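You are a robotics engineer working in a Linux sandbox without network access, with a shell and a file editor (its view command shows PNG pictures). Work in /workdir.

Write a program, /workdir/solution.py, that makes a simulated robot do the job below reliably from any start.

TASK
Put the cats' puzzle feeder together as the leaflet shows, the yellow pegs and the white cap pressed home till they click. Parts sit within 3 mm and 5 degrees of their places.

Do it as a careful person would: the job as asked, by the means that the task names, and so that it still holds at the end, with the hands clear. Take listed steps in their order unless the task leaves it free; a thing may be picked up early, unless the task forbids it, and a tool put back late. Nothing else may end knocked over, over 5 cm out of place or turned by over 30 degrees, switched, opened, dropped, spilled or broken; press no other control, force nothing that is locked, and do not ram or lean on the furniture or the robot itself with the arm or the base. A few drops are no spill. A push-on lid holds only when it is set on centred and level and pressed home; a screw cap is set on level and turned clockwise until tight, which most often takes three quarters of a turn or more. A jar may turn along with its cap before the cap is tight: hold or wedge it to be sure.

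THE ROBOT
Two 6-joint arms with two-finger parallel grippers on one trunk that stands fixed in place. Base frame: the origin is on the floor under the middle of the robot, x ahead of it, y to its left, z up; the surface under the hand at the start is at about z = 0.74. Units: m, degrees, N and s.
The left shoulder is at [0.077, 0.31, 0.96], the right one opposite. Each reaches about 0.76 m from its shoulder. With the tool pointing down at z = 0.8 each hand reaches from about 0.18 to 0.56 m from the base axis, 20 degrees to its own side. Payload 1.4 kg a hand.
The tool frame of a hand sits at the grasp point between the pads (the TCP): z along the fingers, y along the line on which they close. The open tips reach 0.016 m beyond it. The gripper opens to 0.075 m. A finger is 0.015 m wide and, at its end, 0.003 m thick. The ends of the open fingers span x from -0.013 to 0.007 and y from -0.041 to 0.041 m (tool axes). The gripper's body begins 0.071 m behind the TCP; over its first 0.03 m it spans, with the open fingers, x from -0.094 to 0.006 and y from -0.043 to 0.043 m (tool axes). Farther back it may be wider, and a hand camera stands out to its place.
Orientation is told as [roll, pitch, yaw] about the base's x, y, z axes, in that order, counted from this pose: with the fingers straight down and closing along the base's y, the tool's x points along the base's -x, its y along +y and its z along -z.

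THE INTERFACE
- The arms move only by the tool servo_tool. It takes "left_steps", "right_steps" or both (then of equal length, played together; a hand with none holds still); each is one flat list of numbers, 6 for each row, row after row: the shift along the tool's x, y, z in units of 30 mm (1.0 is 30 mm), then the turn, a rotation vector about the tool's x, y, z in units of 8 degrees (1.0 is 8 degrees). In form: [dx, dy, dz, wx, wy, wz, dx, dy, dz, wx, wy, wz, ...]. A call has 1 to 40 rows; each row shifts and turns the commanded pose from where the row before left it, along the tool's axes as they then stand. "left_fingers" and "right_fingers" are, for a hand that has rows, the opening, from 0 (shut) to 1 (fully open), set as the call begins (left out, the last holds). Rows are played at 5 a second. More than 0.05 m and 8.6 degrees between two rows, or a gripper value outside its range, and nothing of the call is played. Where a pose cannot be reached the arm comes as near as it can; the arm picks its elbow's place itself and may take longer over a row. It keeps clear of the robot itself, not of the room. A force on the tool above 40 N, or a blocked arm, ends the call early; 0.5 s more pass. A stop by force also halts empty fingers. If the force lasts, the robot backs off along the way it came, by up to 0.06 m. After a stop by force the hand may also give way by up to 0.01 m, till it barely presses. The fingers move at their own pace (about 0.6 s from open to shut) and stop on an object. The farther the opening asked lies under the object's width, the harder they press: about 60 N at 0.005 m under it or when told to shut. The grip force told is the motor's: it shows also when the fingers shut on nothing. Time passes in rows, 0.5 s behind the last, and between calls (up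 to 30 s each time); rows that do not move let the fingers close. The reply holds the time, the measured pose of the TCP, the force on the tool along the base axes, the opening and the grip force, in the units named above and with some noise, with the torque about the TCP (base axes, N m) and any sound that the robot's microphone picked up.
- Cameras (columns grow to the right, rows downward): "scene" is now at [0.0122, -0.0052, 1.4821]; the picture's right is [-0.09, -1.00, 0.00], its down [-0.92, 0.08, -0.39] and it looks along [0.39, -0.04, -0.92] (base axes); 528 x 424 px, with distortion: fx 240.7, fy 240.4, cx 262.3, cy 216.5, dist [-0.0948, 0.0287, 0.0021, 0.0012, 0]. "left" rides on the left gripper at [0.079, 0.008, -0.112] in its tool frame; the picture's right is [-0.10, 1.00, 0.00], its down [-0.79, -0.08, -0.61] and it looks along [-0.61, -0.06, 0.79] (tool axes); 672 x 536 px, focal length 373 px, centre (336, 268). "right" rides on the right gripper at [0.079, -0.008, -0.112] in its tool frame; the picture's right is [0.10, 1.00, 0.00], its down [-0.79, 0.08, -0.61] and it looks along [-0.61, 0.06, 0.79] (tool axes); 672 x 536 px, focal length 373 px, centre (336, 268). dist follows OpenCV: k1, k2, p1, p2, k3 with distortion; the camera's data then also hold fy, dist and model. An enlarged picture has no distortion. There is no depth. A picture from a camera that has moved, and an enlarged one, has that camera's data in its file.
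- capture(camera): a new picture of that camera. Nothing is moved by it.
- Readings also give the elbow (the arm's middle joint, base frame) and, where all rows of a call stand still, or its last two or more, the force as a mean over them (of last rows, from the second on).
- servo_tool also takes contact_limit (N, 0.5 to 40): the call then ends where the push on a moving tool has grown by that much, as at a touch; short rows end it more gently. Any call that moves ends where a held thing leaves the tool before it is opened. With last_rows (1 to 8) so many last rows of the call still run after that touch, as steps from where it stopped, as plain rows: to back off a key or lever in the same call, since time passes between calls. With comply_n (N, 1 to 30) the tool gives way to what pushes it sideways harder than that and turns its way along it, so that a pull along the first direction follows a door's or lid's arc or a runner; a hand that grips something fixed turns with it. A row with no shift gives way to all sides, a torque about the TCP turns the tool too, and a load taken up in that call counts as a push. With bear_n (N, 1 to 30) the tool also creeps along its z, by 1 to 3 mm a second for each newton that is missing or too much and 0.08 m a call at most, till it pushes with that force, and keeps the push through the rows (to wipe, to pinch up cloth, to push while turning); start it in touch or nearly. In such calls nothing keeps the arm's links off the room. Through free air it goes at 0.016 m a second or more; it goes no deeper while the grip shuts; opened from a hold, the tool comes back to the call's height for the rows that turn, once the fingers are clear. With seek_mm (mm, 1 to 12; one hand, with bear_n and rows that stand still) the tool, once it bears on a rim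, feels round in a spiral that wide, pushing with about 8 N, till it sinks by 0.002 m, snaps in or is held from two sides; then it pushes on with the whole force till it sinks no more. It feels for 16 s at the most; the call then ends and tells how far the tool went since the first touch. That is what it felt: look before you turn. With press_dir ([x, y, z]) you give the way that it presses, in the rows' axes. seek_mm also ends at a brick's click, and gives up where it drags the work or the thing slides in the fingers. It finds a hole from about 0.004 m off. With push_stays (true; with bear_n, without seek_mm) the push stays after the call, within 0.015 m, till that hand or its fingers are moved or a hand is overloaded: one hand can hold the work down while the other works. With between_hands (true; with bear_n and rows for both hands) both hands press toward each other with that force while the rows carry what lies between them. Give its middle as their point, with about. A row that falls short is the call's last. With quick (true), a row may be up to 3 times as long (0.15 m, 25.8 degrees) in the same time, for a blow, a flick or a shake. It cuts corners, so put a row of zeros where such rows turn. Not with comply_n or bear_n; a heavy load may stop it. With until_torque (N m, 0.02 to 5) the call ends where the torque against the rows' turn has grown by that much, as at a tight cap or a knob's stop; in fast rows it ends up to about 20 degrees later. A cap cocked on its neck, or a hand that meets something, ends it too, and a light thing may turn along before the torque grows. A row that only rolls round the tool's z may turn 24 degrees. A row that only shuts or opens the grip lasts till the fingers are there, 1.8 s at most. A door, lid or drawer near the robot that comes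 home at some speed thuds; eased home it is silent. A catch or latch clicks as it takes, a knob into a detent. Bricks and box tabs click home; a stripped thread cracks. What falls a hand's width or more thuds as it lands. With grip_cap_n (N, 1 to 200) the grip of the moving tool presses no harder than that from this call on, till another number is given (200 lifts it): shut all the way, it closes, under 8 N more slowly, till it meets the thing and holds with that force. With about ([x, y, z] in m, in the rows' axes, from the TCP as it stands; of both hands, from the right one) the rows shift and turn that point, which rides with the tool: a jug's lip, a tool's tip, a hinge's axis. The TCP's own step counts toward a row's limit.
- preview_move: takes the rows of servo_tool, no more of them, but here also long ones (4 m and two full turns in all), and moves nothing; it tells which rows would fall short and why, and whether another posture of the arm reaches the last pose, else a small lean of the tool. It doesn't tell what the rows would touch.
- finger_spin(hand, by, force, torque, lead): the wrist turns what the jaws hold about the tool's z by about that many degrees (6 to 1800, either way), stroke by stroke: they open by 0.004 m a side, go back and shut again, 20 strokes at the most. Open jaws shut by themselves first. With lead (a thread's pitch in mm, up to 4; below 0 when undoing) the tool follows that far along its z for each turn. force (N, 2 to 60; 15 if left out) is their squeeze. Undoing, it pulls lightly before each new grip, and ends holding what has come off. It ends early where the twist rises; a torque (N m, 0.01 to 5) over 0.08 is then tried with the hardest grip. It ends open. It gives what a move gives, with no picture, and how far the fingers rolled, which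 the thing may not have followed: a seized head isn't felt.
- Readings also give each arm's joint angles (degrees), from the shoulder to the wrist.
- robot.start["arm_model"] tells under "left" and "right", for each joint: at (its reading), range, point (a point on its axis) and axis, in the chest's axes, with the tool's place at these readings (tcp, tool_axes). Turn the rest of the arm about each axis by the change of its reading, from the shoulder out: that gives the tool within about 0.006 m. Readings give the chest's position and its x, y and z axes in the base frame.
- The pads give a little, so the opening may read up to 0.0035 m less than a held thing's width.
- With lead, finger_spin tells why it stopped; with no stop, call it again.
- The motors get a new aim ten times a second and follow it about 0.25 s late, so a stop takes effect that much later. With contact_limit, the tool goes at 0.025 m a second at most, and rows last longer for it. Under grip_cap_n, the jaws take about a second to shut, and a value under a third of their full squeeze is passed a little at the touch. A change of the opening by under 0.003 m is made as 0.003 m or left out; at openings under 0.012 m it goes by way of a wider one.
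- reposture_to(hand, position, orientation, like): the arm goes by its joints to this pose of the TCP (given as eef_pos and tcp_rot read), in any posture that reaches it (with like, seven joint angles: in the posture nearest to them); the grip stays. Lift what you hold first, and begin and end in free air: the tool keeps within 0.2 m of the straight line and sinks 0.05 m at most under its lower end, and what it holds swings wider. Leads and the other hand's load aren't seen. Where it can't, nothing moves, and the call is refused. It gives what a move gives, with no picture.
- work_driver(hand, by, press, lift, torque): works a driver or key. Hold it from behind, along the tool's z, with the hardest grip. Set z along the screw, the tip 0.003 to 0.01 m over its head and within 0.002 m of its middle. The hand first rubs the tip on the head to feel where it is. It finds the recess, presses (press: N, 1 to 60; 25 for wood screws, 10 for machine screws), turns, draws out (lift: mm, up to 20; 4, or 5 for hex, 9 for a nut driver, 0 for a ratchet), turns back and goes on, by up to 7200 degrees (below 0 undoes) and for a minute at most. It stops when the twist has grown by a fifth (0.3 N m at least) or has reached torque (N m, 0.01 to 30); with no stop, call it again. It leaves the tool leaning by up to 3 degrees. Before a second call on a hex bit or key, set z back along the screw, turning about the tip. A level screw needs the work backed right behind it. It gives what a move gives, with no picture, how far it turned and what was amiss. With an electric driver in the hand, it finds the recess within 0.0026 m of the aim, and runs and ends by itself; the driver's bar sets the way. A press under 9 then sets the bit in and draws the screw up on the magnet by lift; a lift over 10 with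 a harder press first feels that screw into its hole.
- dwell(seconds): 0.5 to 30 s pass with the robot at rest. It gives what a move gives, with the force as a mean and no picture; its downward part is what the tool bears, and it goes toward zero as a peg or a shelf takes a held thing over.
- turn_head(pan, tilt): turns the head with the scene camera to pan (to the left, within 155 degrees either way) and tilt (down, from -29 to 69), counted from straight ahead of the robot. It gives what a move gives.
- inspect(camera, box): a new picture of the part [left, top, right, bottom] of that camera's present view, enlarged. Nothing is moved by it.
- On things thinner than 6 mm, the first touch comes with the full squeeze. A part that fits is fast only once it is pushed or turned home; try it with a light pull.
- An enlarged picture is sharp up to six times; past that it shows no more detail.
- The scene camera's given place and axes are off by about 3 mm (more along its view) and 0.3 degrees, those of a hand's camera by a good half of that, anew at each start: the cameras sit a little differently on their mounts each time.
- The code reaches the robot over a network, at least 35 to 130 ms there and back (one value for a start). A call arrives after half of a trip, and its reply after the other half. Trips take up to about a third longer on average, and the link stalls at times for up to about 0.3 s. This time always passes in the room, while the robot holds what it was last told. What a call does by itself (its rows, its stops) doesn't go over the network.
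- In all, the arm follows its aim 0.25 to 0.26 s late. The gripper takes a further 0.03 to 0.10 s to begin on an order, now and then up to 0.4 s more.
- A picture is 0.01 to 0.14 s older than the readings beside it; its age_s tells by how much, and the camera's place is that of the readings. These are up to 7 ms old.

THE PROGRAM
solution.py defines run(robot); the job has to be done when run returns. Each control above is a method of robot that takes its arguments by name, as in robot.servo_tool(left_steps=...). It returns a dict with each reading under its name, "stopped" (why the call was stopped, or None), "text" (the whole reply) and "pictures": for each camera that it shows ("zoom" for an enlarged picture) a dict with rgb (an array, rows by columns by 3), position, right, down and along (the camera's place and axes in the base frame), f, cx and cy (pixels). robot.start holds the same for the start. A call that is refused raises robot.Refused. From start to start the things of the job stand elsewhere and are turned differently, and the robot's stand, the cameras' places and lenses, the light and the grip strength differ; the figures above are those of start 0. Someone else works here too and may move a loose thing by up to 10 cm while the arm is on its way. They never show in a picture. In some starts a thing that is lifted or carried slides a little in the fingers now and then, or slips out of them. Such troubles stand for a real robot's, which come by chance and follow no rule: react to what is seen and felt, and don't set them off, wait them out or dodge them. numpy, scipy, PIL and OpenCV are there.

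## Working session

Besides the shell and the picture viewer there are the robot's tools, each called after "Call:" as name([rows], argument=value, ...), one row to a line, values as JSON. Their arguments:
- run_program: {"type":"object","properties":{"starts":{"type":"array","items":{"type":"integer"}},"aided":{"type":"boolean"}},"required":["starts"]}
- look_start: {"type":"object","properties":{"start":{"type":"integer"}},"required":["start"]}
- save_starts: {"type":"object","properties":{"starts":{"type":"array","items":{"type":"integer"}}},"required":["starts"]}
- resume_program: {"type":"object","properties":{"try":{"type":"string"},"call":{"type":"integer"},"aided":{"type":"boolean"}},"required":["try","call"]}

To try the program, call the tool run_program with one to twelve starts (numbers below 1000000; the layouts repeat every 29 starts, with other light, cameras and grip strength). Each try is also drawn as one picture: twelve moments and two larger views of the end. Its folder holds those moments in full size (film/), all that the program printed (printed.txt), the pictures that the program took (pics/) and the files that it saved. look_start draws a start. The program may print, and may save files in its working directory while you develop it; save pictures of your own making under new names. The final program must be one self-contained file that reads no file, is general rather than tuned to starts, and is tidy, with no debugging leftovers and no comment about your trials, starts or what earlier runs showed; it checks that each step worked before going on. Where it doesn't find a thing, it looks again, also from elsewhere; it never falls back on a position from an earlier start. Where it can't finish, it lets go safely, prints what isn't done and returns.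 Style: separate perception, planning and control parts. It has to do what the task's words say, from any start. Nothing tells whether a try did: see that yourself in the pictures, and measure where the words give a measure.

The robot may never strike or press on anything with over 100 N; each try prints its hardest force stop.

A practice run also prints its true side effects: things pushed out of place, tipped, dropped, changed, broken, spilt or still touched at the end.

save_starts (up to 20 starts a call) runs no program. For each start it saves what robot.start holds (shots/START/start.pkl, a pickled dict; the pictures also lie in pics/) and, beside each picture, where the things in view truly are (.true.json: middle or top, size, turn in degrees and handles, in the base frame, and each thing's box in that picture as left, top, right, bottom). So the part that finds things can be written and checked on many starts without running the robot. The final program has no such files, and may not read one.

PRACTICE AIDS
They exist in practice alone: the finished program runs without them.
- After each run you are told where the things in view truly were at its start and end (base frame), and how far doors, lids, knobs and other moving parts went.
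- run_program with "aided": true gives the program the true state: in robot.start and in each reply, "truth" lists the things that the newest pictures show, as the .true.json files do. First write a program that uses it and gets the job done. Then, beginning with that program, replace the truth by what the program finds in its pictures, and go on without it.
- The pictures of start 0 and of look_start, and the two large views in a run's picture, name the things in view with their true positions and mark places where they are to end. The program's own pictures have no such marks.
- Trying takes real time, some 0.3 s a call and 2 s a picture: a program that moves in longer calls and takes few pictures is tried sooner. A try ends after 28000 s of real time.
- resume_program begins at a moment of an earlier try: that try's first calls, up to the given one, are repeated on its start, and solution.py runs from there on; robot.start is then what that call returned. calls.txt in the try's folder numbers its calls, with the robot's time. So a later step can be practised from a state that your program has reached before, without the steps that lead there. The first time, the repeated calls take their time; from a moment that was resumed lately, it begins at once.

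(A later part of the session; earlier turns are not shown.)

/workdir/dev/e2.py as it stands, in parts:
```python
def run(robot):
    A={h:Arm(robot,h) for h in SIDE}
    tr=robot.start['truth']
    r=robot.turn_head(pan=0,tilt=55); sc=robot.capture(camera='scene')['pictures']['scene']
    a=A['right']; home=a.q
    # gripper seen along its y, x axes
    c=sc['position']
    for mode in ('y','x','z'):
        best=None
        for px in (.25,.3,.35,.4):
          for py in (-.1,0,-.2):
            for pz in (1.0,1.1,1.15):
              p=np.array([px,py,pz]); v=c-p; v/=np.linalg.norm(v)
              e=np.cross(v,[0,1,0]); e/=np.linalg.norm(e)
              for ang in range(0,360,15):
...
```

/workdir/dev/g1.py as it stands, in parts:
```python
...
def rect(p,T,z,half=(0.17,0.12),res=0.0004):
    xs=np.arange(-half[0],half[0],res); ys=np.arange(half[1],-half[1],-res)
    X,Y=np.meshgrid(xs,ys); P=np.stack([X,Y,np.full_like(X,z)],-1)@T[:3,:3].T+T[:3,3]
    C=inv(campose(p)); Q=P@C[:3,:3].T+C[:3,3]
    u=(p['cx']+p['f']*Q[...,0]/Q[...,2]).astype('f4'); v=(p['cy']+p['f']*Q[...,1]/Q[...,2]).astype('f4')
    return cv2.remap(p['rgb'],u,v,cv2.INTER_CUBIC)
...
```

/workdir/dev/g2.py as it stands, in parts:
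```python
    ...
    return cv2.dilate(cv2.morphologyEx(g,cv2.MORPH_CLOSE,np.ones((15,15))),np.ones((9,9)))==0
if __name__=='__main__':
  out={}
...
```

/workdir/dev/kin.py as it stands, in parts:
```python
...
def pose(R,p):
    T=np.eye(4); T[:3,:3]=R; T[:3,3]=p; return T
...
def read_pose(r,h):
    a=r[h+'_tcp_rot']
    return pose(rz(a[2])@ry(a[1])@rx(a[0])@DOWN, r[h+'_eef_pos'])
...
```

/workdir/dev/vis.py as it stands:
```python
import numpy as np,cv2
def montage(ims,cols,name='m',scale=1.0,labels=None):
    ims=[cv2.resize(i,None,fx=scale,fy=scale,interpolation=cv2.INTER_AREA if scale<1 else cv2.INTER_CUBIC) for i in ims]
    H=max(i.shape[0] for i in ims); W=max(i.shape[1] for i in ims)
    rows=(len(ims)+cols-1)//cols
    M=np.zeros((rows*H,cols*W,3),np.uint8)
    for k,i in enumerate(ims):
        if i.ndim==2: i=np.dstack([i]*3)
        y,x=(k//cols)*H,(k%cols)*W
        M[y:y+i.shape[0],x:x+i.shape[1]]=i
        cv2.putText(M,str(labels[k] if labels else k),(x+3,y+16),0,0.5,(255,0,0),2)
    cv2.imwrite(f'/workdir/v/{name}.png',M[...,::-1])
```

View /workdir/v/m.png

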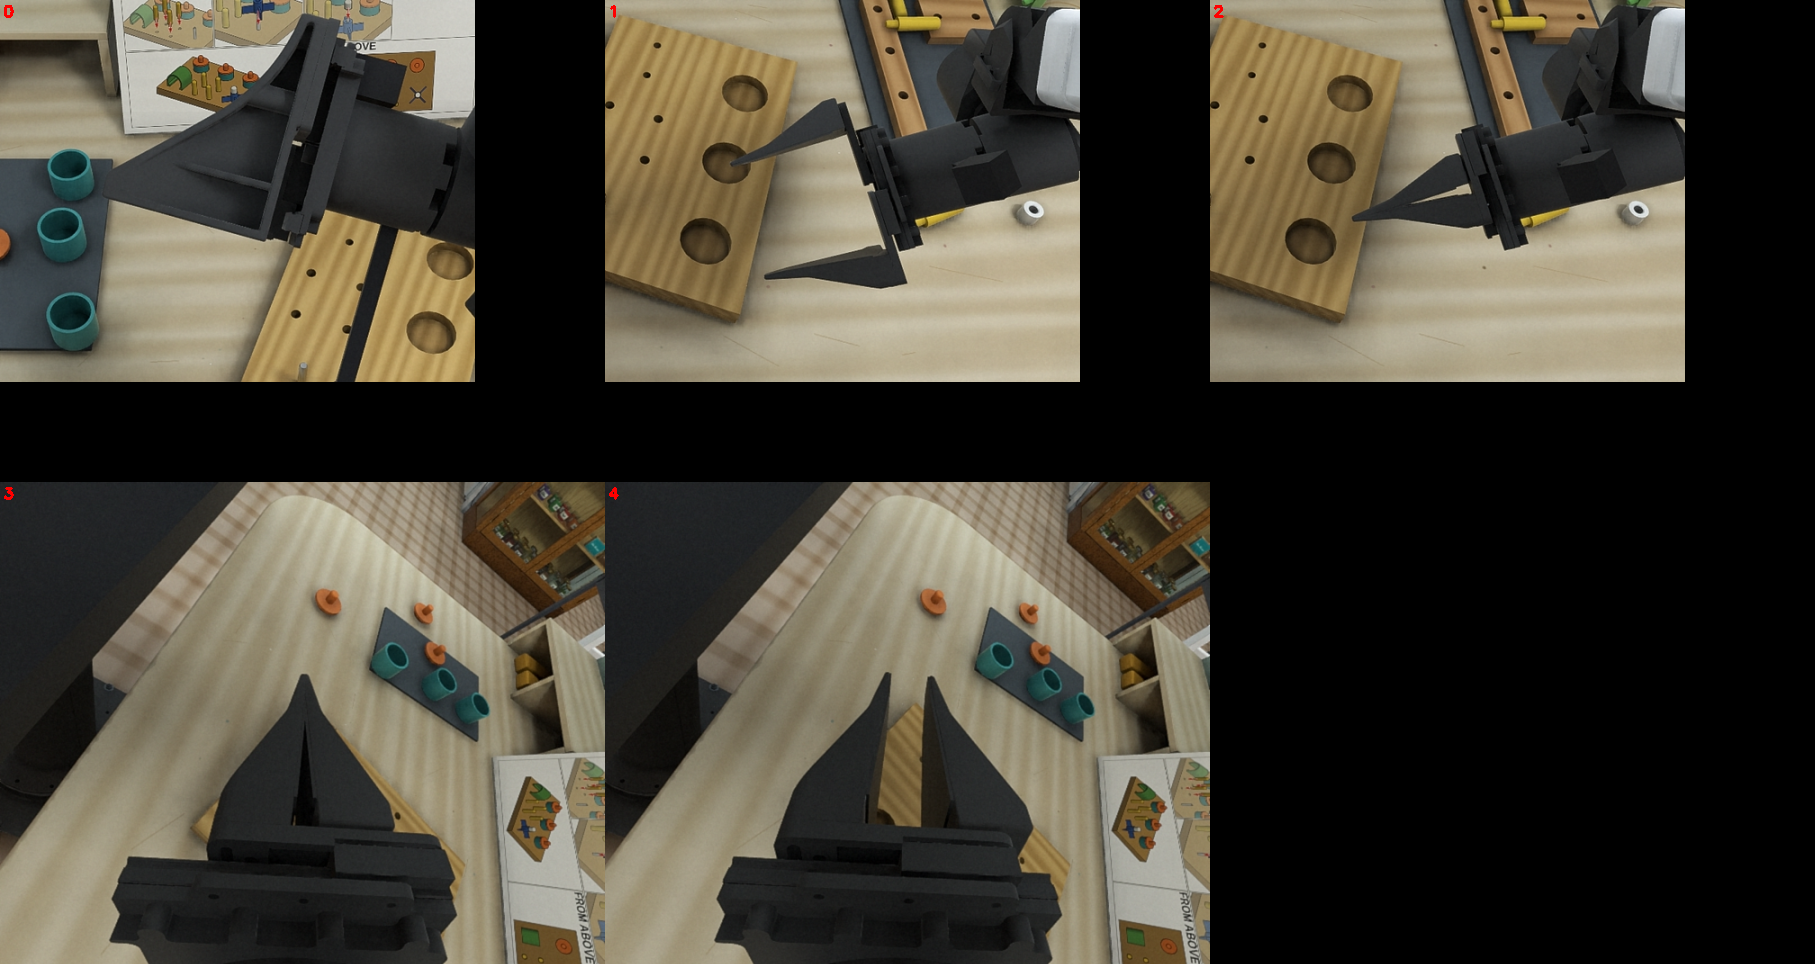

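View /workdir/v/m2.png

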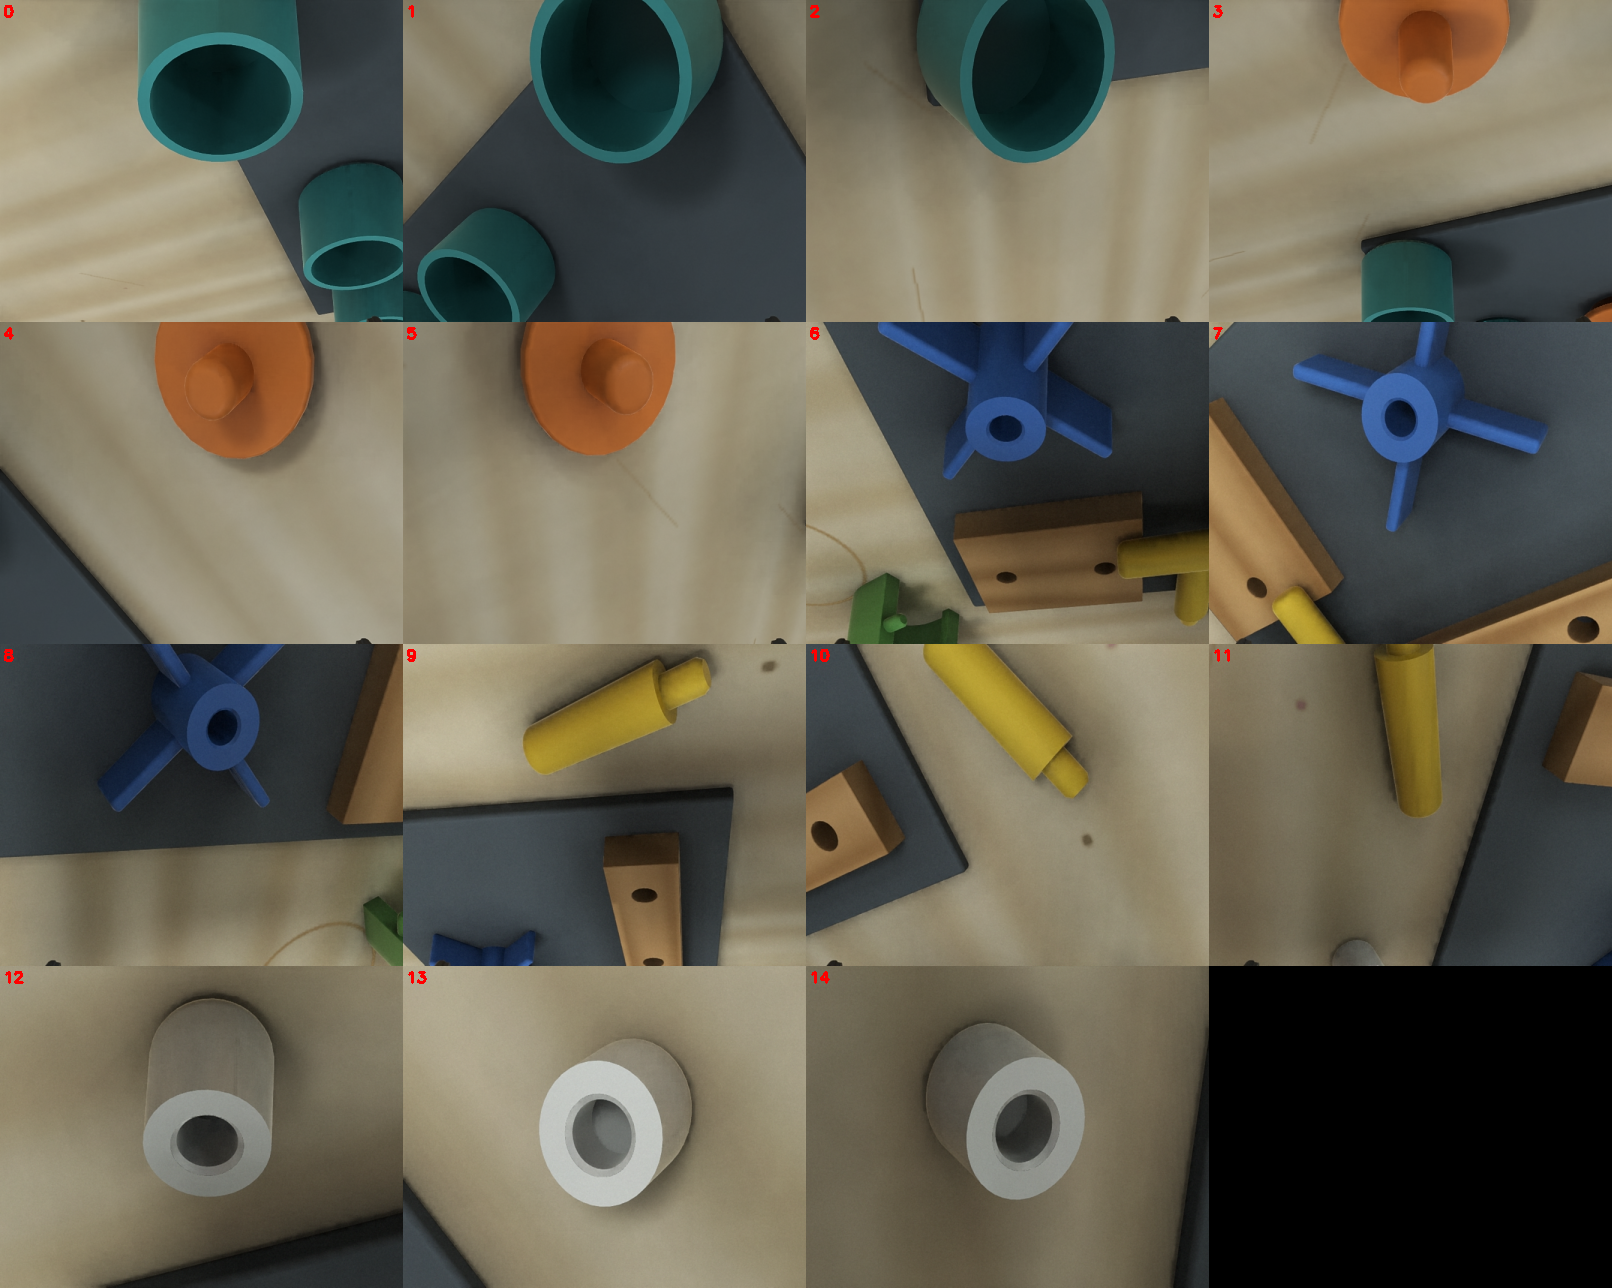

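```bash
cd /workdir/dev && cat > g4.py <<'EOF'
from kin import *; from vis import *; from g1 import *
def grid(im,half,res,step=0.01,off=(0,0),gain=1.0):
    im=np.clip(im.astype(float)*gain,0,255).astype('u1')
    for k in range(-30,31):
        x=int(round((k*step-off[0]+half[0])/res)); y=int(round((half[1]-k*step+off[1])/res))
        col=(255,0,0) if k%5==0 else (0,120,255)
        if 0<=x<im.shape[1]: im[::4,x]=col; cv2.putText(im,str(int(round(k*step*1000))),(x+2,im.shape[0]-4),0,.35,(255,255,0)) if k%2==0 else 0
        if 0<=y<im.shape[0]: im[y,::4]=col; cv2.putText(im,str(int(round(k*step*1000))),(2,y-2),0,.35,(255,255,0)) if k%2==0 else 0
    return im
if __name__=='__main__':
  L,tr=pickle.load(open('../runs/005_start10/log.pkl','rb'))
  ims=[]
  for l in L[:3]:
    T=read_pose(l['r'],'right'); v=T[:3,:3].T@(l['pic']['position']-T[:3,3]); print(v)
    if l['tag']=='gripy': F=pose(np.array([[0,1,0],[0,0,1],[1,0,0.]]),[-.01,np.sign(v[1])*0.04,-.06]); off=(-.06,-.01)
    else: F=pose(np.array([[0,0,1],[0,1,0],[1,0,0.]]),[0,0,-.06]); off=(-.06,0)
    ims.append(grid(rect(l['pic'],T@F,0,(.09,.1),.0003),(.09,.1),.0003,off=off,gain=2.2))
  montage(ims,3)
EOF
python3 g4.py
```

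```text
[ 5.66602893e-06  4.43051020e-01 -5.13759032e-02]
[ 0.59955607  0.00121144 -0.04645801]
[ 5.99278229e-01 -1.44659183e-04 -4.72596333e-02]
```

View /workdir/v/m.png

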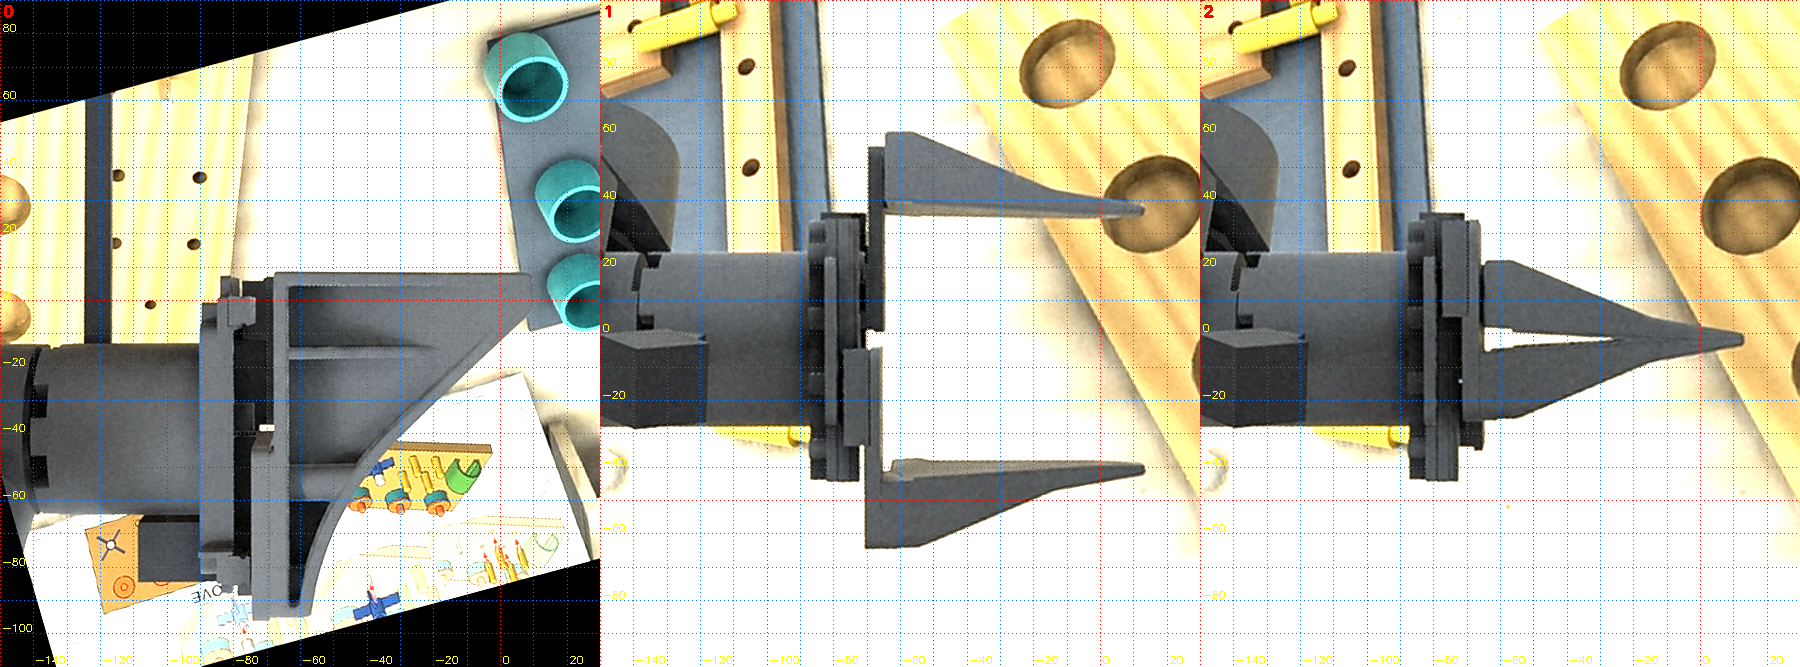

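```bash
cd /workdir && df -h . | tail -1 && mkdir -p src
cat > src/a_geometry.py <<'EOF'
"""Puts the cats' puzzle feeder together with two arms.

The file has five parts: geometry, models (robot and things), perception, planning and control.
Poses are 4 x 4 matrices in the base frame; lengths are in metres and angles in degrees.
"""
import itertools
from dataclasses import dataclass, field

import cv2
import numpy as np
from scipy.ndimage import gaussian_filter1d, map_coordinates
from scipy.spatial.transform import Rotation
import pickle, time, sys, traceback  #dbg

# ======================================================================================================================
# Geometry
# ======================================================================================================================

X, Y, Z = np.eye(3)


def unit(v):
    v = np.asarray(v, float)
    return v / np.maximum(np.linalg.norm(v, axis=-1, keepdims=True), 1e-12)


def turn(rotvec):
    """The rotation matrix of a rotation vector (radians)."""
    return cv2.Rodrigues(np.asarray(rotvec, float))[0]


def rot(axis, degrees):
    return turn(unit(axis) * np.radians(degrees))


def rotvec_of(rotation):
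    return Rotation.from_matrix(rotation).as_rotvec()


def turn_onto(a, b):
    """The shortest rotation that takes direction a onto direction b."""
    a, b = unit(a), unit(b)
    axis = np.cross(a, b)
    if np.linalg.norm(axis) < 1e-9:
        axis = np.cross(a, X if abs(a[0]) < 0.9 else Y)
    return turn(unit(axis) * np.arctan2(np.linalg.norm(np.cross(a, b)), a @ b))


def angle_between(a, b):
    return np.degrees(np.arccos(np.clip(unit(a) @ unit(b), -1, 1)))


def heading(v):
    return np.degrees(np.arctan2(v[1], v[0]))


def wrap(degrees, period=360):
    return (degrees + period / 2) % period - period / 2


def pose(rotation=np.eye(3), position=(0, 0, 0)):
    t = np.eye(4)
    t[:3, :3], t[:3, 3] = rotation, position
    return t


def inverse(t):
    return pose(t[:3, :3].T, -t[:3, :3].T @ t[:3, 3])


def apply(t, points):
    return np.asarray(points, float) @ t[:3, :3].T + t[:3, 3]


def shifted(t, offset):
    return pose(t[:3, :3], t[:3, 3] + offset)


def nudged(t, twist):
    """The pose shifted by twist[:3] and turned by twist[3:] about its own origin, along the outer axes."""
    return pose(turn(twist[3:]) @ t[:3, :3], t[:3, 3] + twist[:3])


def twist_between(a, b):
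    """The twist that nudges pose a onto pose b."""
    return np.r_[b[:3, 3] - a[:3, 3], rotvec_of(b[:3, :3] @ a[:3, :3].T)]


def gap(a, b):
    """The distance and the angle between two poses."""
    twist = twist_between(a, b)
    return np.linalg.norm(twist[:3]), np.degrees(np.linalg.norm(twist[3:]))


def blend(a, b, step=0.03, swing=7.0):
    """Evenly spaced poses on the straight way from a to b, both included."""
    distance, angle = gap(a, b)
    count = int(max(1, np.ceil(distance / step), np.ceil(angle / swing)))
    twist = twist_between(a, b)
    return [nudged(a, twist * k / count) for k in range(count + 1)]


EOF
cat > src/b_robot.py <<'EOF'
# ======================================================================================================================
# Models: the robot
# ======================================================================================================================

SIDE = {"left": 1, "right": -1}
DOWN = np.diag([-1.0, 1.0, -1.0])  # the tool's axes with the fingers straight down
SHOULDER_OUT, UPPER_ARM, FOREARM, FOREARM_BEND, WRIST = 0.02, 0.264, 0.2522, 13.76, 0.074
WRIST_TO_TCP = np.array([0.044, 0.0, 0.1664])
JOINT_RANGE = np.array([[-110, 110], [-88, 118], [2, 175], [-88, 88], [-88, 88], [-118, 118]], float)
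STRAIGHT_ELBOW = FOREARM_BEND + 8  # the elbow is kept this far from its stretched position
OPEN = 0.075
TIP = 0.015  # how far the fingertips reach beyond the TCP
LENS = {"left": np.array([0.079, 0.008, -0.112]), "right": np.array([0.079, -0.008, -0.112])}

# Slices through a finger: z, the span in x, and the inner and outer face's distance from the pad's plane.
FINGER = np.array([[TIP, -0.006, 0.007, 0.0, 0.003], [-0.012, -0.026, 0.007, 0.0, 0.006],
                   [-0.033, -0.046, 0.007, 0.001, 0.014], [-0.045, -0.063, 0.007, 0.002, 0.020],
                   [-0.052, -0.095, 0.007, 0.002, 0.024], [-0.070, -0.096, 0.007, 0.002, 0.024]])


def shoulder(side):
    return np.array([0.06, 0.3 * SIDE[side], 0.96])


def arm_frames(q, side):
    """A point on each joint's axis, the axes, and the tool's pose.

    The angles are: the arm's heading, three pitches, the wrist's sideways lean and the hand's spin.
    """
    base = rot(Z, q[0])
    upper = shoulder(side) + base @ [SHOULDER_OUT, 0, 0]
    elbow = upper + base @ rot(Y, q[1]) @ [0, 0, UPPER_ARM]
    wrist = elbow + base @ rot(Y, q[1] + q[2] - FOREARM_BEND) @ [0, 0, FOREARM]
    pitched = base @ rot(Y, q[1] + q[2] + q[3] - 180)
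    centre = wrist - pitched[:, 2] * WRIST
    leaned = pitched @ rot(X, q[4])
    tool = leaned @ rot(Z, q[5]) @ DOWN
    points = np.array([shoulder(side), upper, elbow, wrist, centre, centre])
    axes = np.array([Z, base[:, 1], base[:, 1], base[:, 1], pitched[:, 0], leaned[:, 2]])
    return points, axes, pose(tool, centre + tool @ WRIST_TO_TCP)


def forward(q, side):
    return arm_frames(q, side)[2]


def solve_arm(poses, side):
    """The joint angles for one or many tool poses, and how many degrees they stay inside their ranges."""
    poses = np.asarray(poses)
    axes = poses[..., :3, :3]
    centre = poses[..., :3, 3] - axes @ WRIST_TO_TCP - shoulder(side)
    yaw = np.arctan2(centre[..., 1], centre[..., 0])
    m = axes @ DOWN
    along = np.cos(yaw)[..., None] * m[..., 0, :] + np.sin(yaw)[..., None] * m[..., 1, :]
    across = -np.sin(yaw)[..., None] * m[..., 0, :] + np.cos(yaw)[..., None] * m[..., 1, :]
    lean = np.arcsin(np.clip(-across[..., 2], -1, 1))
    pitch = np.arctan2(along[..., 2], m[..., 2, 2])
    spin = np.arctan2(across[..., 0], across[..., 1])
    out = np.hypot(centre[..., 0], centre[..., 1]) - SHOULDER_OUT + WRIST * np.sin(pitch)
    up = centre[..., 2] + WRIST * np.cos(pitch)
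    cosine = (out ** 2 + up ** 2 - UPPER_ARM ** 2 - FOREARM ** 2) / (2 * UPPER_ARM * FOREARM)
    bend = np.arccos(np.clip(cosine, -1, 1))
    lift = np.arctan2(out, up) - np.arctan2(FOREARM * np.sin(bend), UPPER_ARM + FOREARM * np.cos(bend))
    elbow = bend + np.radians(FOREARM_BEND)
    q = np.degrees(np.stack([yaw, lift, elbow, pitch + np.pi - lift - elbow, lean, spin], -1))
    margin = np.minimum(q - JOINT_RANGE[:, 0], JOINT_RANGE[:, 1] - q).min(-1)
    return q, np.minimum(margin, (q[..., 2] - STRAIGHT_ELBOW) / 2 - 100 * np.maximum(cosine - 1, 0))


def box_corners(low, high):
    return np.array(list(itertools.product(*zip(low, high))), float)


def hand_pieces(width):
    """The hand as convex pieces (corner points in the tool's frame), with its fingers that far open."""
    pieces = []
    for sign in (1, -1):
        slices = [box_corners((x0, sign * (width / 2 + y0), z), (x1, sign * (width / 2 + y1), z))
                  for z, x0, x1, y0, y1 in FINGER]
        pieces += [np.vstack(pair) for pair in zip(slices[:-1], slices[1:])]
    pieces.append(box_corners((-0.095, -0.043, -0.10), (0.008, 0.043, -0.061)))
    return pieces


EOF
cat > dev/build.py <<'EOF'
import sys,glob
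final='--final' in sys.argv
extra=[a for a in sys.argv[1:] if not a.startswith('--')]
files=sorted(glob.glob('/workdir/src/*.py'))
txt=''.join(open(f).read() for f in files)
if final: txt=''.join(l for l in txt.splitlines(True) if not l.rstrip().endswith('#dbg')).rstrip()+'\n'
open('/workdir/dev/lib.py','w').write(txt)
if '--lib' not in sys.argv:
    open('/workdir/solution.py','w').write(txt+''.join('\n'+open(f).read() for f in extra))
EOF
cat > dev/e3.py <<'EOF'
LOG=[]
def read_pose(r,h):
    a=r[h+'_tcp_rot']; return pose(rot(Z,a[2])@rot(Y,a[1])@rot(X,a[0])@DOWN,r[h+'_eef_pos'])
class A0:
    def __init__(s,robot,h): s.robot=robot; s.h=h; s.r=robot.start
    @property
    def T(s): return read_pose(s.r,s.h)
    def play(s,P,fingers=None):
        rows=[]
        for a,b in zip(P[:-1],P[1:]):
            D=inverse(a)@b; rows+=[float(v) for v in np.r_[D[:3,3]/.03,np.degrees(rotvec_of(D[:3,:3]))/8]]
        for i in range(0,len(rows),240):
            k={s.h+'_steps':rows[i:i+240]}
            if fingers is not None: k[s.h+'_fingers']=fingers
            s.r=s.robot.servo_tool(**k)
    def swing(s,q1):
        q0=solve_arm(s.T,s.h)[0]; n=1
        while True:
            P=[forward(q0+(q1-q0)*k/n,s.h) for k in range(n+1)]
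            g=np.array([gap(a,b) for a,b in zip(P[:-1],P[1:])]).max(0)
            if g[0]<.04 and g[1]<8: break
            n+=1
        s.play(P)
def snap(robot,a,tag,cam=None,box=None):
    cam=cam or a.h
    r=robot.inspect(camera=cam,box=box) if box else robot.capture(camera=cam)
    p=r['pictures']['zoom' if box else cam]
    LOG.append(dict(tag=tag,h=a.h,r={k:v for k,v in a.r.items() if k not in('pictures','truth')},pic=p)); return p
def run(robot):
    A={h:A0(robot,h) for h in SIDE}
    park={h:np.array([70*SIDE[h],0,95,75,0,0.]) for h in SIDE}
    for h in SIDE: A[h].swing(park[h])
    robot.turn_head(pan=0,tilt=57)
    r=robot.capture(camera='scene'); sc=r['pictures']['scene']; tr=r['truth']
    LOG.append(dict(tag='wide',pic=sc))
    C=pose(np.stack([sc['right'],sc['down'],sc['along']],1),sc['position'])
    Q=apply(inverse(C),box_corners((.22,-.62,.74),(.78,.62,.80))); 
    u=cv2.projectPoints(Q,np.zeros(3),np.zeros(3),np.array([[sc['f'],0,sc['cx']],[0,sc['fy'],sc['cy']],[0,0,1]]),np.array(sc['dist']))[0][:,0]
    lo=np.maximum(u.min(0),0); hi=np.minimum(u.max(0),[528,424])
    xs=np.linspace(lo[0],hi[0],5); ys=np.linspace(lo[1],hi[1],3)
    for i in range(4):
        for j in range(2):
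            snap(robot,A['left'],'tile','scene',[int(max(xs[i]-2,0)),int(max(ys[j]-2,0)),int(min(xs[i+1]+2,528)),int(min(ys[j+1]+2,424))])
    B=[t for t in tr if t['name']=='puzzle board'][0]
    for h in SIDE:
        a=A[h]
        todo=[(B,0),(B,70),(B,-70)]+[(t,0) for t in tr if 'board' not in t['name'] and (t['centre'][1]>0)==(h=='left')]+[(t,s) for t in tr if t['name']=='paw tunnel' and h=='right' for s in (80,-80)]
        a.swing(solve_arm(pose(rot(Z,20*SIDE[h])@rot(Y,-5)@DOWN,[.22,.27*SIDE[h],.93]),h)[0]); snap(robot,a,'tips')
        for t,spin in todo:
            c=np.array(t['centre']); head=heading(c-shoulder(h))
            for tilt in range(0,55,5):
                R=rot(Z,head)@rot(Y,-tilt)@rot(Z,spin)@DOWN
                T=pose(R,c-R@[.02,0,.09 if t is B else .055]+[0,0,.025])
                q,m=solve_arm([T,shifted(T,[0,0,.04])],h)
                if m.min()>2: break
            else: continue
            a.swing(q[1]); a.swing(q[0]); snap(robot,a,t['name']); LOG[-1]['t']=t; a.swing(q[1])
        a.swing(park[h])
    pickle.dump((LOG,tr),open('log.pkl','wb'))
EOF
python3 dev/build.py dev/e3.py; cd dev; python3 - <<'EOF'
from lib import *
for h in SIDE:
    q=np.array([70*SIDE[h],0,95,75,10,20.]); T=forward(q,h); print(T[:3,3],solve_arm(T,h), solve_arm(pose(rot(Z,20*SIDE[h])@rot(Y,-5)@DOWN,[.22,.27*SIDE[h],.93]),h))
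EOF
```

```text
/dev/vda        252G  1.6G   80G   2% /
[0.13922191 0.55881237 1.01839757] (array([ 7.00000000e+01, -1.90833281e-14,  9.50000000e+01,  7.50000000e+01,
        1.00000000e+01,  2.00000000e+01]), np.float64(12.999999999999986)) (array([ -6.07707712, -19.19547396, 131.15019077,  63.55206414,
         2.19564802,  25.99092948]), np.float64(24.447935863767952))
[ 0.16567388 -0.54918464  1.01839757] (array([-7.00000000e+01, -1.90833281e-14,  9.50000000e+01,  7.50000000e+01,
        1.00000000e+01,  2.00000000e+01]), np.float64(13.000000000000014)) (array([  6.07707712, -19.19547396, 131.15019077,  63.55206414,
        -2.19564802, -25.99092948]), np.float64(24.447935863767952))
```

Call:
run_program(starts=[1,2,3,4,7,10,13], aided=true)

```text
start 1: the program ran to its end; ended at 114 s after 102 calls; force stops 0; side effects: none; picture: runs/006_start1/film.png
truly, at the start (base frame, m): puzzle board middle [0.45, 0.035, 0.773], turned -47.0 degrees; treat cup middle [0.274, 0.274, 0.758], turned -152.0 degrees; cup lid middle [0.397, 0.378, 0.759], turned -155.0 degrees; treat cup middle [0.517, 0.371, 0.764], turned 96.0 degrees; cup lid middle [0.487, 0.513, 0.754], turned -71.0 degrees; cup lid middle [0.59, 0.507, 0.754], turned -155.0 degrees; paw tunnel middle [0.572, -0.199, 0.77], turned -80.0 degrees; paddle spinner middle [0.522, -0.377, 0.76], turned -100.0 degrees; puzzle peg middle [0.369, -0.238, 0.747], turned 3.0 degrees; puzzle peg middle [0.652, -0.28, 0.753], turned -125.0 degrees; puzzle peg middle [0.519, -0.291, 0.753], turned -145.0 degrees; puzzle peg middle [0.61, -0.285, 0.753], turned -93.0 degrees; axle cap middle [0.372, -0.313, 0.749], turned 29.0 degrees; cup board middle [0.53, 0.375, 0.743], turned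 -90.0 degrees; spinner board middle [0.541, -0.299, 0.75], turned -87.0 degrees
truly, at the end (base frame, m): puzzle board middle [0.45, 0.035, 0.773], turned -47.0 degrees; treat cup middle [0.274, 0.274, 0.758], turned -152.0 degrees; cup lid middle [0.397, 0.378, 0.759], turned -155.0 degrees; treat cup middle [0.517, 0.371, 0.764], turned 96.0 degrees; cup lid middle [0.487, 0.513, 0.754], turned -71.0 degrees; treat cup middle [0.613, 0.335, 0.764], turned -90.0 degrees; cup lid middle [0.59, 0.507, 0.754], turned -155.0 degrees; paw tunnel middle [0.572, -0.199, 0.77], turned -80.0 degrees; paddle spinner middle [0.522, -0.377, 0.76], turned -100.0 degrees; puzzle peg middle [0.369, -0.238, 0.747], turned 3.0 degrees; puzzle peg middle [0.652, -0.28, 0.753], turned -125.0 degrees; puzzle peg middle [0.519, -0.291, 0.753], turned -145.0 degrees; puzzle peg middle [0.61, -0.285, 0.753], turned -93.0 degrees; axle cap middle [0.372, -0.313, 0.749], turned 29.0 degrees

start 2: the program ran to its end; ended at 104 s after 102 calls; force stops 0; side effects: none; picture: runs/006_start2/film.png
truly, at the start (base frame, m): puzzle board middle [0.551, 0.035, 0.773], turned 73.0 degrees; treat cup middle [0.331, 0.28, 0.758], turned -66.0 degrees; cup lid middle [0.426, 0.378, 0.76], turned 105.0 degrees; treat cup middle [0.53, 0.335, 0.764], turned -90.0 degrees; cup lid middle [0.589, 0.405, 0.76], turned -78.0 degrees; treat cup middle [0.458, 0.509, 0.758], turned 139.0 degrees; cup lid middle [0.632, 0.522, 0.754], turned -5.0 degrees; paw tunnel middle [0.593, -0.275, 0.777], turned -7.0 degrees; paddle spinner middle [0.509, -0.365, 0.76], turned 0.0 degrees; puzzle peg middle [0.369, -0.261, 0.747], turned 127.0 degrees; puzzle peg middle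 [0.487, -0.259, 0.753], turned 105.0 degrees; puzzle peg middle [0.508, -0.205, 0.753], turned -91.0 degrees; puzzle peg middle [0.498, -0.295, 0.753], turned -26.0 degrees; axle cap middle [0.349, -0.331, 0.749], turned -70.0 degrees; spinner board middle [0.53, -0.285, 0.75], turned -90.0 degrees; cup board middle [0.53, 0.375, 0.743], turned -90.0 degrees
truly, at the end (base frame, m): puzzle board middle [0.551, 0.035, 0.773], turned 73.0 degrees; treat cup middle [0.331, 0.28, 0.758], turned -66.0 degrees; cup lid middle [0.426, 0.378, 0.76], turned 105.0 degrees; treat cup middle [0.53, 0.335, 0.764], turned -90.0 degrees; cup lid middle [0.589, 0.405, 0.76], turned -78.0 degrees; treat cup middle [0.458, 0.509, 0.758], turned 139.0 degrees; cup lid middle [0.632, 0.522, 0.754], turned -5.0 degrees; paw tunnel middle [0.593, -0.275, 0.777], turned -7.0 degrees; paddle spinner middle [0.509, -0.365, 0.76], turned 0.0 degrees; puzzle peg middle [0.369, -0.261, 0.747], turned 127.0 degrees; puzzle peg middle [0.487, -0.259, 0.753], turned 105.0 degrees; puzzle peg middle [0.508, -0.205, 0.753], turned -91.0 degrees; puzzle peg middle [0.498, -0.295, 0.753], turned -26.0 degrees; axle cap middle [0.349, -0.331, 0.749], turned -70.0 degrees

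start 3: the program ran to its end; ended at 113 s after 102 calls; force stops 0; side effects: none; picture: runs/006_start3/film.png
truly, at the start (base frame, m): puzzle board middle [0.434, 0.001, 0.773], turned -66.0 degrees; treat cup middle [0.457, 0.268, 0.764], turned -33.0 degrees; cup lid middle [0.349, 0.322, 0.754], turned 110.0 degrees; treat cup middle [0.53, 0.285, 0.764], turned -90.0 degrees; cup lid middle [0.501, 0.362, 0.76], turned 71.0 degrees; treat cup middle [0.613, 0.285, 0.764], turned -90.0 degrees; cup lid middle [0.6, 0.411, 0.759], turned 24.0 degrees; paw tunnel middle [0.614, -0.417, 0.773], turned -82.0 degrees; paddle spinner middle [0.485, -0.405, 0.76], turned -172.0 degrees; puzzle peg middle [0.388, -0.25, 0.747], turned -156.0 degrees; puzzle peg middle [0.5, -0.283, 0.777], turned 0.0 degrees; puzzle peg middle [0.558, -0.392, 0.753], turned 153.0 degrees; puzzle peg middle [0.579, -0.308, 0.753], turned 80.0 degrees; axle cap middle [0.283, -0.367, 0.749], turned 23.0 degrees; cup board middle [0.53, 0.325, 0.743], turned -90.0 degrees; spinner board middle [0.53, -0.335, 0.75], turned -90.0 degrees
truly, at the end (base frame, m): puzzle board middle [0.434, 0.001, 0.773], turned -66.0 degrees; treat cup middle [0.457, 0.268, 0.764], turned -33.0 degrees; cup lid middle [0.349, 0.322, 0.754], turned 110.0 degrees; treat cup middle [0.53, 0.285, 0.764], turned -90.0 degrees; cup lid middle [0.501, 0.362, 0.76], turned 71.0 degrees; treat cup middle [0.613, 0.285, 0.764], turned -90.0 degrees; cup lid middle [0.6, 0.411, 0.759], turned 24.0 degrees; paw tunnel middle [0.614, -0.417, 0.773], turned -82.0 degrees; paddle spinner middle [0.485, -0.405, 0.76], turned -172.0 degrees; puzzle peg middle [0.388, -0.25, 0.747],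 turned -156.0 degrees; puzzle peg middle [0.5, -0.283, 0.777], turned 0.0 degrees; puzzle peg middle [0.558, -0.392, 0.753], turned 153.0 degrees; puzzle peg middle [0.579, -0.308, 0.753], turned 80.0 degrees; axle cap middle [0.283, -0.367, 0.749], turned 23.0 degrees

start 4: the program ran to its end; ended at 121 s after 102 calls; force stops 0; side effects: none; picture: runs/006_start4/film.png
truly, at the start (base frame, m): puzzle board middle [0.508, 0.083, 0.773], turned -52.0 degrees; treat cup middle [0.247, 0.261, 0.758], turned 166.0 degrees; cup lid middle [0.4, 0.384, 0.76], turned -166.0 degrees; treat cup middle [0.532, 0.345, 0.764], turned -53.0 degrees; cup lid middle [0.532, 0.465, 0.758], turned -35.0 degrees; cup lid middle [0.634, 0.44, 0.76], turned 141.0 degrees; paw tunnel middle [0.564, -0.151, 0.768], turned 176.0 degrees; paddle spinner middle [0.515, -0.32, 0.76], turned -45.0 degrees; puzzle peg middle [0.348, -0.232, 0.748], turned 155.0 degrees; puzzle peg middle [0.689, -0.31, 0.747], turned -177.0 degrees; puzzle peg middle [0.424, -0.434, 0.748], turned -96.0 degrees; puzzle peg middle [0.66, -0.256, 0.752], turned 46.0 degrees; axle cap middle [0.306, -0.323, 0.749], turned -24.0 degrees; cup board middle [0.53, 0.375, 0.743], turned -90.0 degrees; spinner board middle [0.53, -0.285, 0.75], turned -90.0 degrees
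truly, at the end (base frame, m): puzzle board middle [0.508, 0.083, 0.773], turned -52.0 degrees; treat cup middle [0.247, 0.261, 0.758], turned 166.0 degrees; cup lid middle [0.4, 0.384, 0.76], turned -166.0 degrees; treat cup middle [0.532, 0.345, 0.764], turned -53.0 degrees; cup lid middle [0.532, 0.465, 0.758], turned -35.0 degrees; treat cup middle [0.613, 0.335, 0.764], turned -90.0 degrees; cup lid middle [0.634, 0.44, 0.76], turned 141.0 degrees; paw tunnel middle [0.564, -0.151, 0.768], turned 176.0 degrees; paddle spinner middle [0.515, -0.32, 0.76], turned -45.0 degrees; puzzle peg middle [0.348, -0.232, 0.748], turned 155.0 degrees; puzzle peg middle [0.689, -0.31, 0.747], turned -177.0 degrees; puzzle peg middle [0.424, -0.434, 0.748], turned -96.0 degrees; puzzle peg middle [0.66, -0.256, 0.752], turned 46.0 degrees; axle cap middle [0.306, -0.323, 0.749], turned -24.0 degrees

start 7: the program ran to its end; ended at 110 s after 102 calls; force stops 0; side effects: none; picture: runs/006_start7/film.png
truly, at the start (base frame, m): puzzle board middle [0.445, -0.057, 0.773], turned 98.0 degrees; treat cup middle [0.464, 0.19, 0.763], turned 66.0 degrees; cup lid middle [0.311, 0.385, 0.754], turned -152.0 degrees; treat cup middle [0.468, 0.3, 0.764], turned 86.0 degrees; cup lid middle [0.585, 0.401, 0.754], turned -103.0 degrees; treat cup middle [0.617, 0.249, 0.764], turned 159.0 degrees; cup lid middle [0.506, 0.424, 0.754], turned 106.0 degrees; paw tunnel middle [0.62, -0.424, 0.777], turned -86.0 degrees; paddle spinner middle [0.526, -0.431, 0.76], turned -41.0 degrees; puzzle peg middle [0.34, -0.381, 0.747], turned 137.0 degrees; puzzle peg middle [0.505, -0.345, 0.777], turned 4.0 degrees; puzzle peg middle [0.658, -0.487, 0.747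], turned -88.0 degrees; puzzle peg middle [0.641, -0.364, 0.753], turned 98.0 degrees; axle cap middle [0.394, -0.407, 0.749], turned -132.0 degrees; spinner board middle [0.538, -0.395, 0.75], turned -86.0 degrees; cup board middle [0.53, 0.275, 0.743], turned -90.0 degrees
truly, at the end (base frame, m): puzzle board middle [0.445, -0.057, 0.773], turned 98.0 degrees; treat cup middle [0.464, 0.19, 0.763], turned 66.0 degrees; cup lid middle [0.311, 0.385, 0.754], turned -152.0 degrees; treat cup middle [0.468, 0.3, 0.764], turned 86.0 degrees; cup lid middle [0.585, 0.401, 0.754], turned -103.0 degrees; treat cup middle [0.617, 0.249, 0.764], turned 159.0 degrees; cup lid middle [0.506, 0.424, 0.754], turned 106.0 degrees; paw tunnel middle [0.62, -0.424, 0.777], turned -86.0 degrees; paddle spinner middle [0.526, -0.431, 0.76], turned -41.0 degrees; puzzle peg middle [0.34, -0.381, 0.747], turned 137.0 degrees; puzzle peg middle [0.505, -0.345, 0.777], turned 4.0 degrees; puzzle peg middle [0.658, -0.487, 0.747], turned -88.0 degrees; puzzle peg middle [0.641, -0.364, 0.753], turned 98.0 degrees; axle cap middle [0.394, -0.407, 0.749], turned -132.0 degrees

start 10: the program ran to its end; ended at 110 s after 102 calls; force stops 0; side effects: none; picture: runs/006_start10/film.png
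truly, at the start (base frame, m): puzzle board middle [0.481, -0.133, 0.773], turned 161.0 degrees; treat cup middle [0.474, 0.162, 0.764], turned -100.0 degrees; cup lid middle [0.35, 0.215, 0.754], turned -43.0 degrees; treat cup middle [0.58, 0.185, 0.764], turned -90.0 degrees; cup lid middle [0.539, 0.358, 0.754], turned -31.0 degrees; treat cup middle [0.663, 0.185, 0.764], turned -90.0 degrees; cup lid middle [0.574, 0.265, 0.76], turned -7.0 degrees; paw tunnel middle [0.705, -0.561, 0.768], turned -153.0 degrees; paddle spinner middle [0.565, -0.47, 0.76], turned -45.0 degrees; puzzle peg middle [0.416, -0.387, 0.747], turned -154.0 degrees; puzzle peg middle [0.691, -0.41, 0.753], turned 94.0 degrees; puzzle peg middle [0.644, -0.414, 0.765], turned -179.0 degrees; puzzle peg middle [0.722, -0.365, 0.747], turned 6.0 degrees; axle cap middle [0.417, -0.477, 0.749], turned -139.0 degrees; spinner board middle [0.58, -0.435, 0.75], turned -90.0 degrees; cup board middle [0.58, 0.225, 0.743], turned -90.0 degrees
truly, at the end (base frame, m): puzzle board middle [0.481, -0.133, 0.773], turned 161.0 degrees; treat cup middle [0.474, 0.162, 0.764], turned -100.0 degrees; cup lid middle [0.35, 0.215, 0.754], turned -43.0 degrees; treat cup middle [0.58, 0.185, 0.764], turned -90.0 degrees; cup lid middle [0.539, 0.358, 0.754], turned -31.0 degrees; treat cup middle [0.663, 0.185, 0.764], turned -90.0 degrees; cup lid middle [0.574, 0.265, 0.76], turned -7.0 degrees; paw tunnel middle [0.705, -0.561, 0.768], turned -153.0 degrees; paddle spinner middle [0.565, -0.47, 0.76], turned -45.0 degrees; puzzle peg middle [0.416, -0.387, 0.747], turned -154.0 degrees; puzzle peg middle [0.691, -0.41, 0.753], turned 94.0 degrees; puzzle peg middle [0.644, -0.414, 0.765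], turned -179.0 degrees; puzzle peg middle [0.722, -0.365, 0.747], turned 6.0 degrees; axle cap middle [0.417, -0.477, 0.749], turned -139.0 degrees

start 13: the program ran to its end; ended at 107 s after 102 calls; force stops 0; side effects: none; picture: runs/006_start13/film.png
truly, at the start (base frame, m): puzzle board middle [0.434, 0.07, 0.773], turned -19.0 degrees; treat cup middle [0.39, 0.264, 0.758], turned -81.0 degrees; cup lid middle [0.273, 0.347, 0.754], turned 131.0 degrees; treat cup middle [0.541, 0.355, 0.764], turned 27.0 degrees; cup lid middle [0.541, 0.451, 0.76], turned -120.0 degrees; treat cup middle [0.613, 0.335, 0.764], turned -90.0 degrees; cup lid middle [0.613, 0.417, 0.76], turned -90.0 degrees; paw tunnel middle [0.617, -0.395, 0.767], turned 163.0 degrees; paddle spinner middle [0.522, -0.286, 0.76], turned -114.0 degrees; puzzle peg middle [0.442, -0.287, 0.753], turned 38.0 degrees; puzzle peg middle [0.671, -0.263, 0.747], turned 2.0 degrees; puzzle peg middle [0.586, -0.208, 0.753], turned -89.0 degrees; puzzle peg middle [0.448, -0.357, 0.753], turned -64.0 degrees; axle cap middle [0.435, -0.32, 0.755], turned 0.0 degrees; cup board middle [0.53, 0.375, 0.743], turned -90.0 degrees; spinner board middle [0.53, -0.285, 0.75], turned -90.0 degrees
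truly, at the end (base frame, m): puzzle board middle [0.434, 0.07, 0.773], turned -19.0 degrees; treat cup middle [0.39, 0.264, 0.758], turned -81.0 degrees; cup lid middle [0.273, 0.347, 0.754], turned 131.0 degrees; treat cup middle [0.541, 0.355, 0.764], turned 27.0 degrees; cup lid middle [0.541, 0.451, 0.76], turned -120.0 degrees; treat cup middle [0.613, 0.335, 0.764], turned -90.0 degrees; cup lid middle [0.613, 0.417, 0.76], turned -90.0 degrees; paw tunnel middle [0.617, -0.395, 0.767], turned 163.0 degrees; paddle spinner middle [0.522, -0.286, 0.76], turned -114.0 degrees; puzzle peg middle [0.442, -0.287, 0.753], turned 38.0 degrees; puzzle peg middle [0.671, -0.263, 0.747], turned 2.0 degrees; puzzle peg middle [0.586, -0.208, 0.753], turned -89.0 degrees; puzzle peg middle [0.448, -0.357, 0.753], turned -64.0 degrees; axle cap middle [0.435, -0.32, 0.755], turned 0.0 degrees
```

```bash
cd /workdir/dev && python3 - <<'EOF'
from lib import *; from vis import *
def mosaic(L,f=1100):
    T=[l['pic'] for l in L if l['tag']=='tile']
    lo=np.min([[-p['cx']/p['f'],-p['cy']/p['f']] for p in T],0); hi=np.max([[(p['rgb'].shape[1]-p['cx'])/p['f'],(p['rgb'].shape[0]-p['cy'])/p['f']] for p in T],0)
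    W,H=((hi-lo)*f).astype(int); M=np.zeros((H,W,3),'u1')
    for p in T:
        s=f/p['f']; A=np.array([[s,0,-p['cx']*s-lo[0]*f],[0,s,-p['cy']*s-lo[1]*f]])
        cv2.warpAffine(p['rgb'],A,(W,H),M,cv2.INTER_LINEAR,cv2.BORDER_TRANSPARENT)
    print([round(p['f']) for p in T],M.shape)
    return M
ims=[mosaic(pickle.load(open(f'../runs/006_start{s}/log.pkl','rb'))[0]) for s in (4,10)]
montage(ims,1,scale=0.8)
EOF
```

```text
[1067, 1068, 1168, 1167, 1171, 1170, 1089, 1091] (771, 2006, 3)
[1076, 1078, 1177, 1177, 1181, 1180, 1087, 1090] (764, 2004, 3)
```

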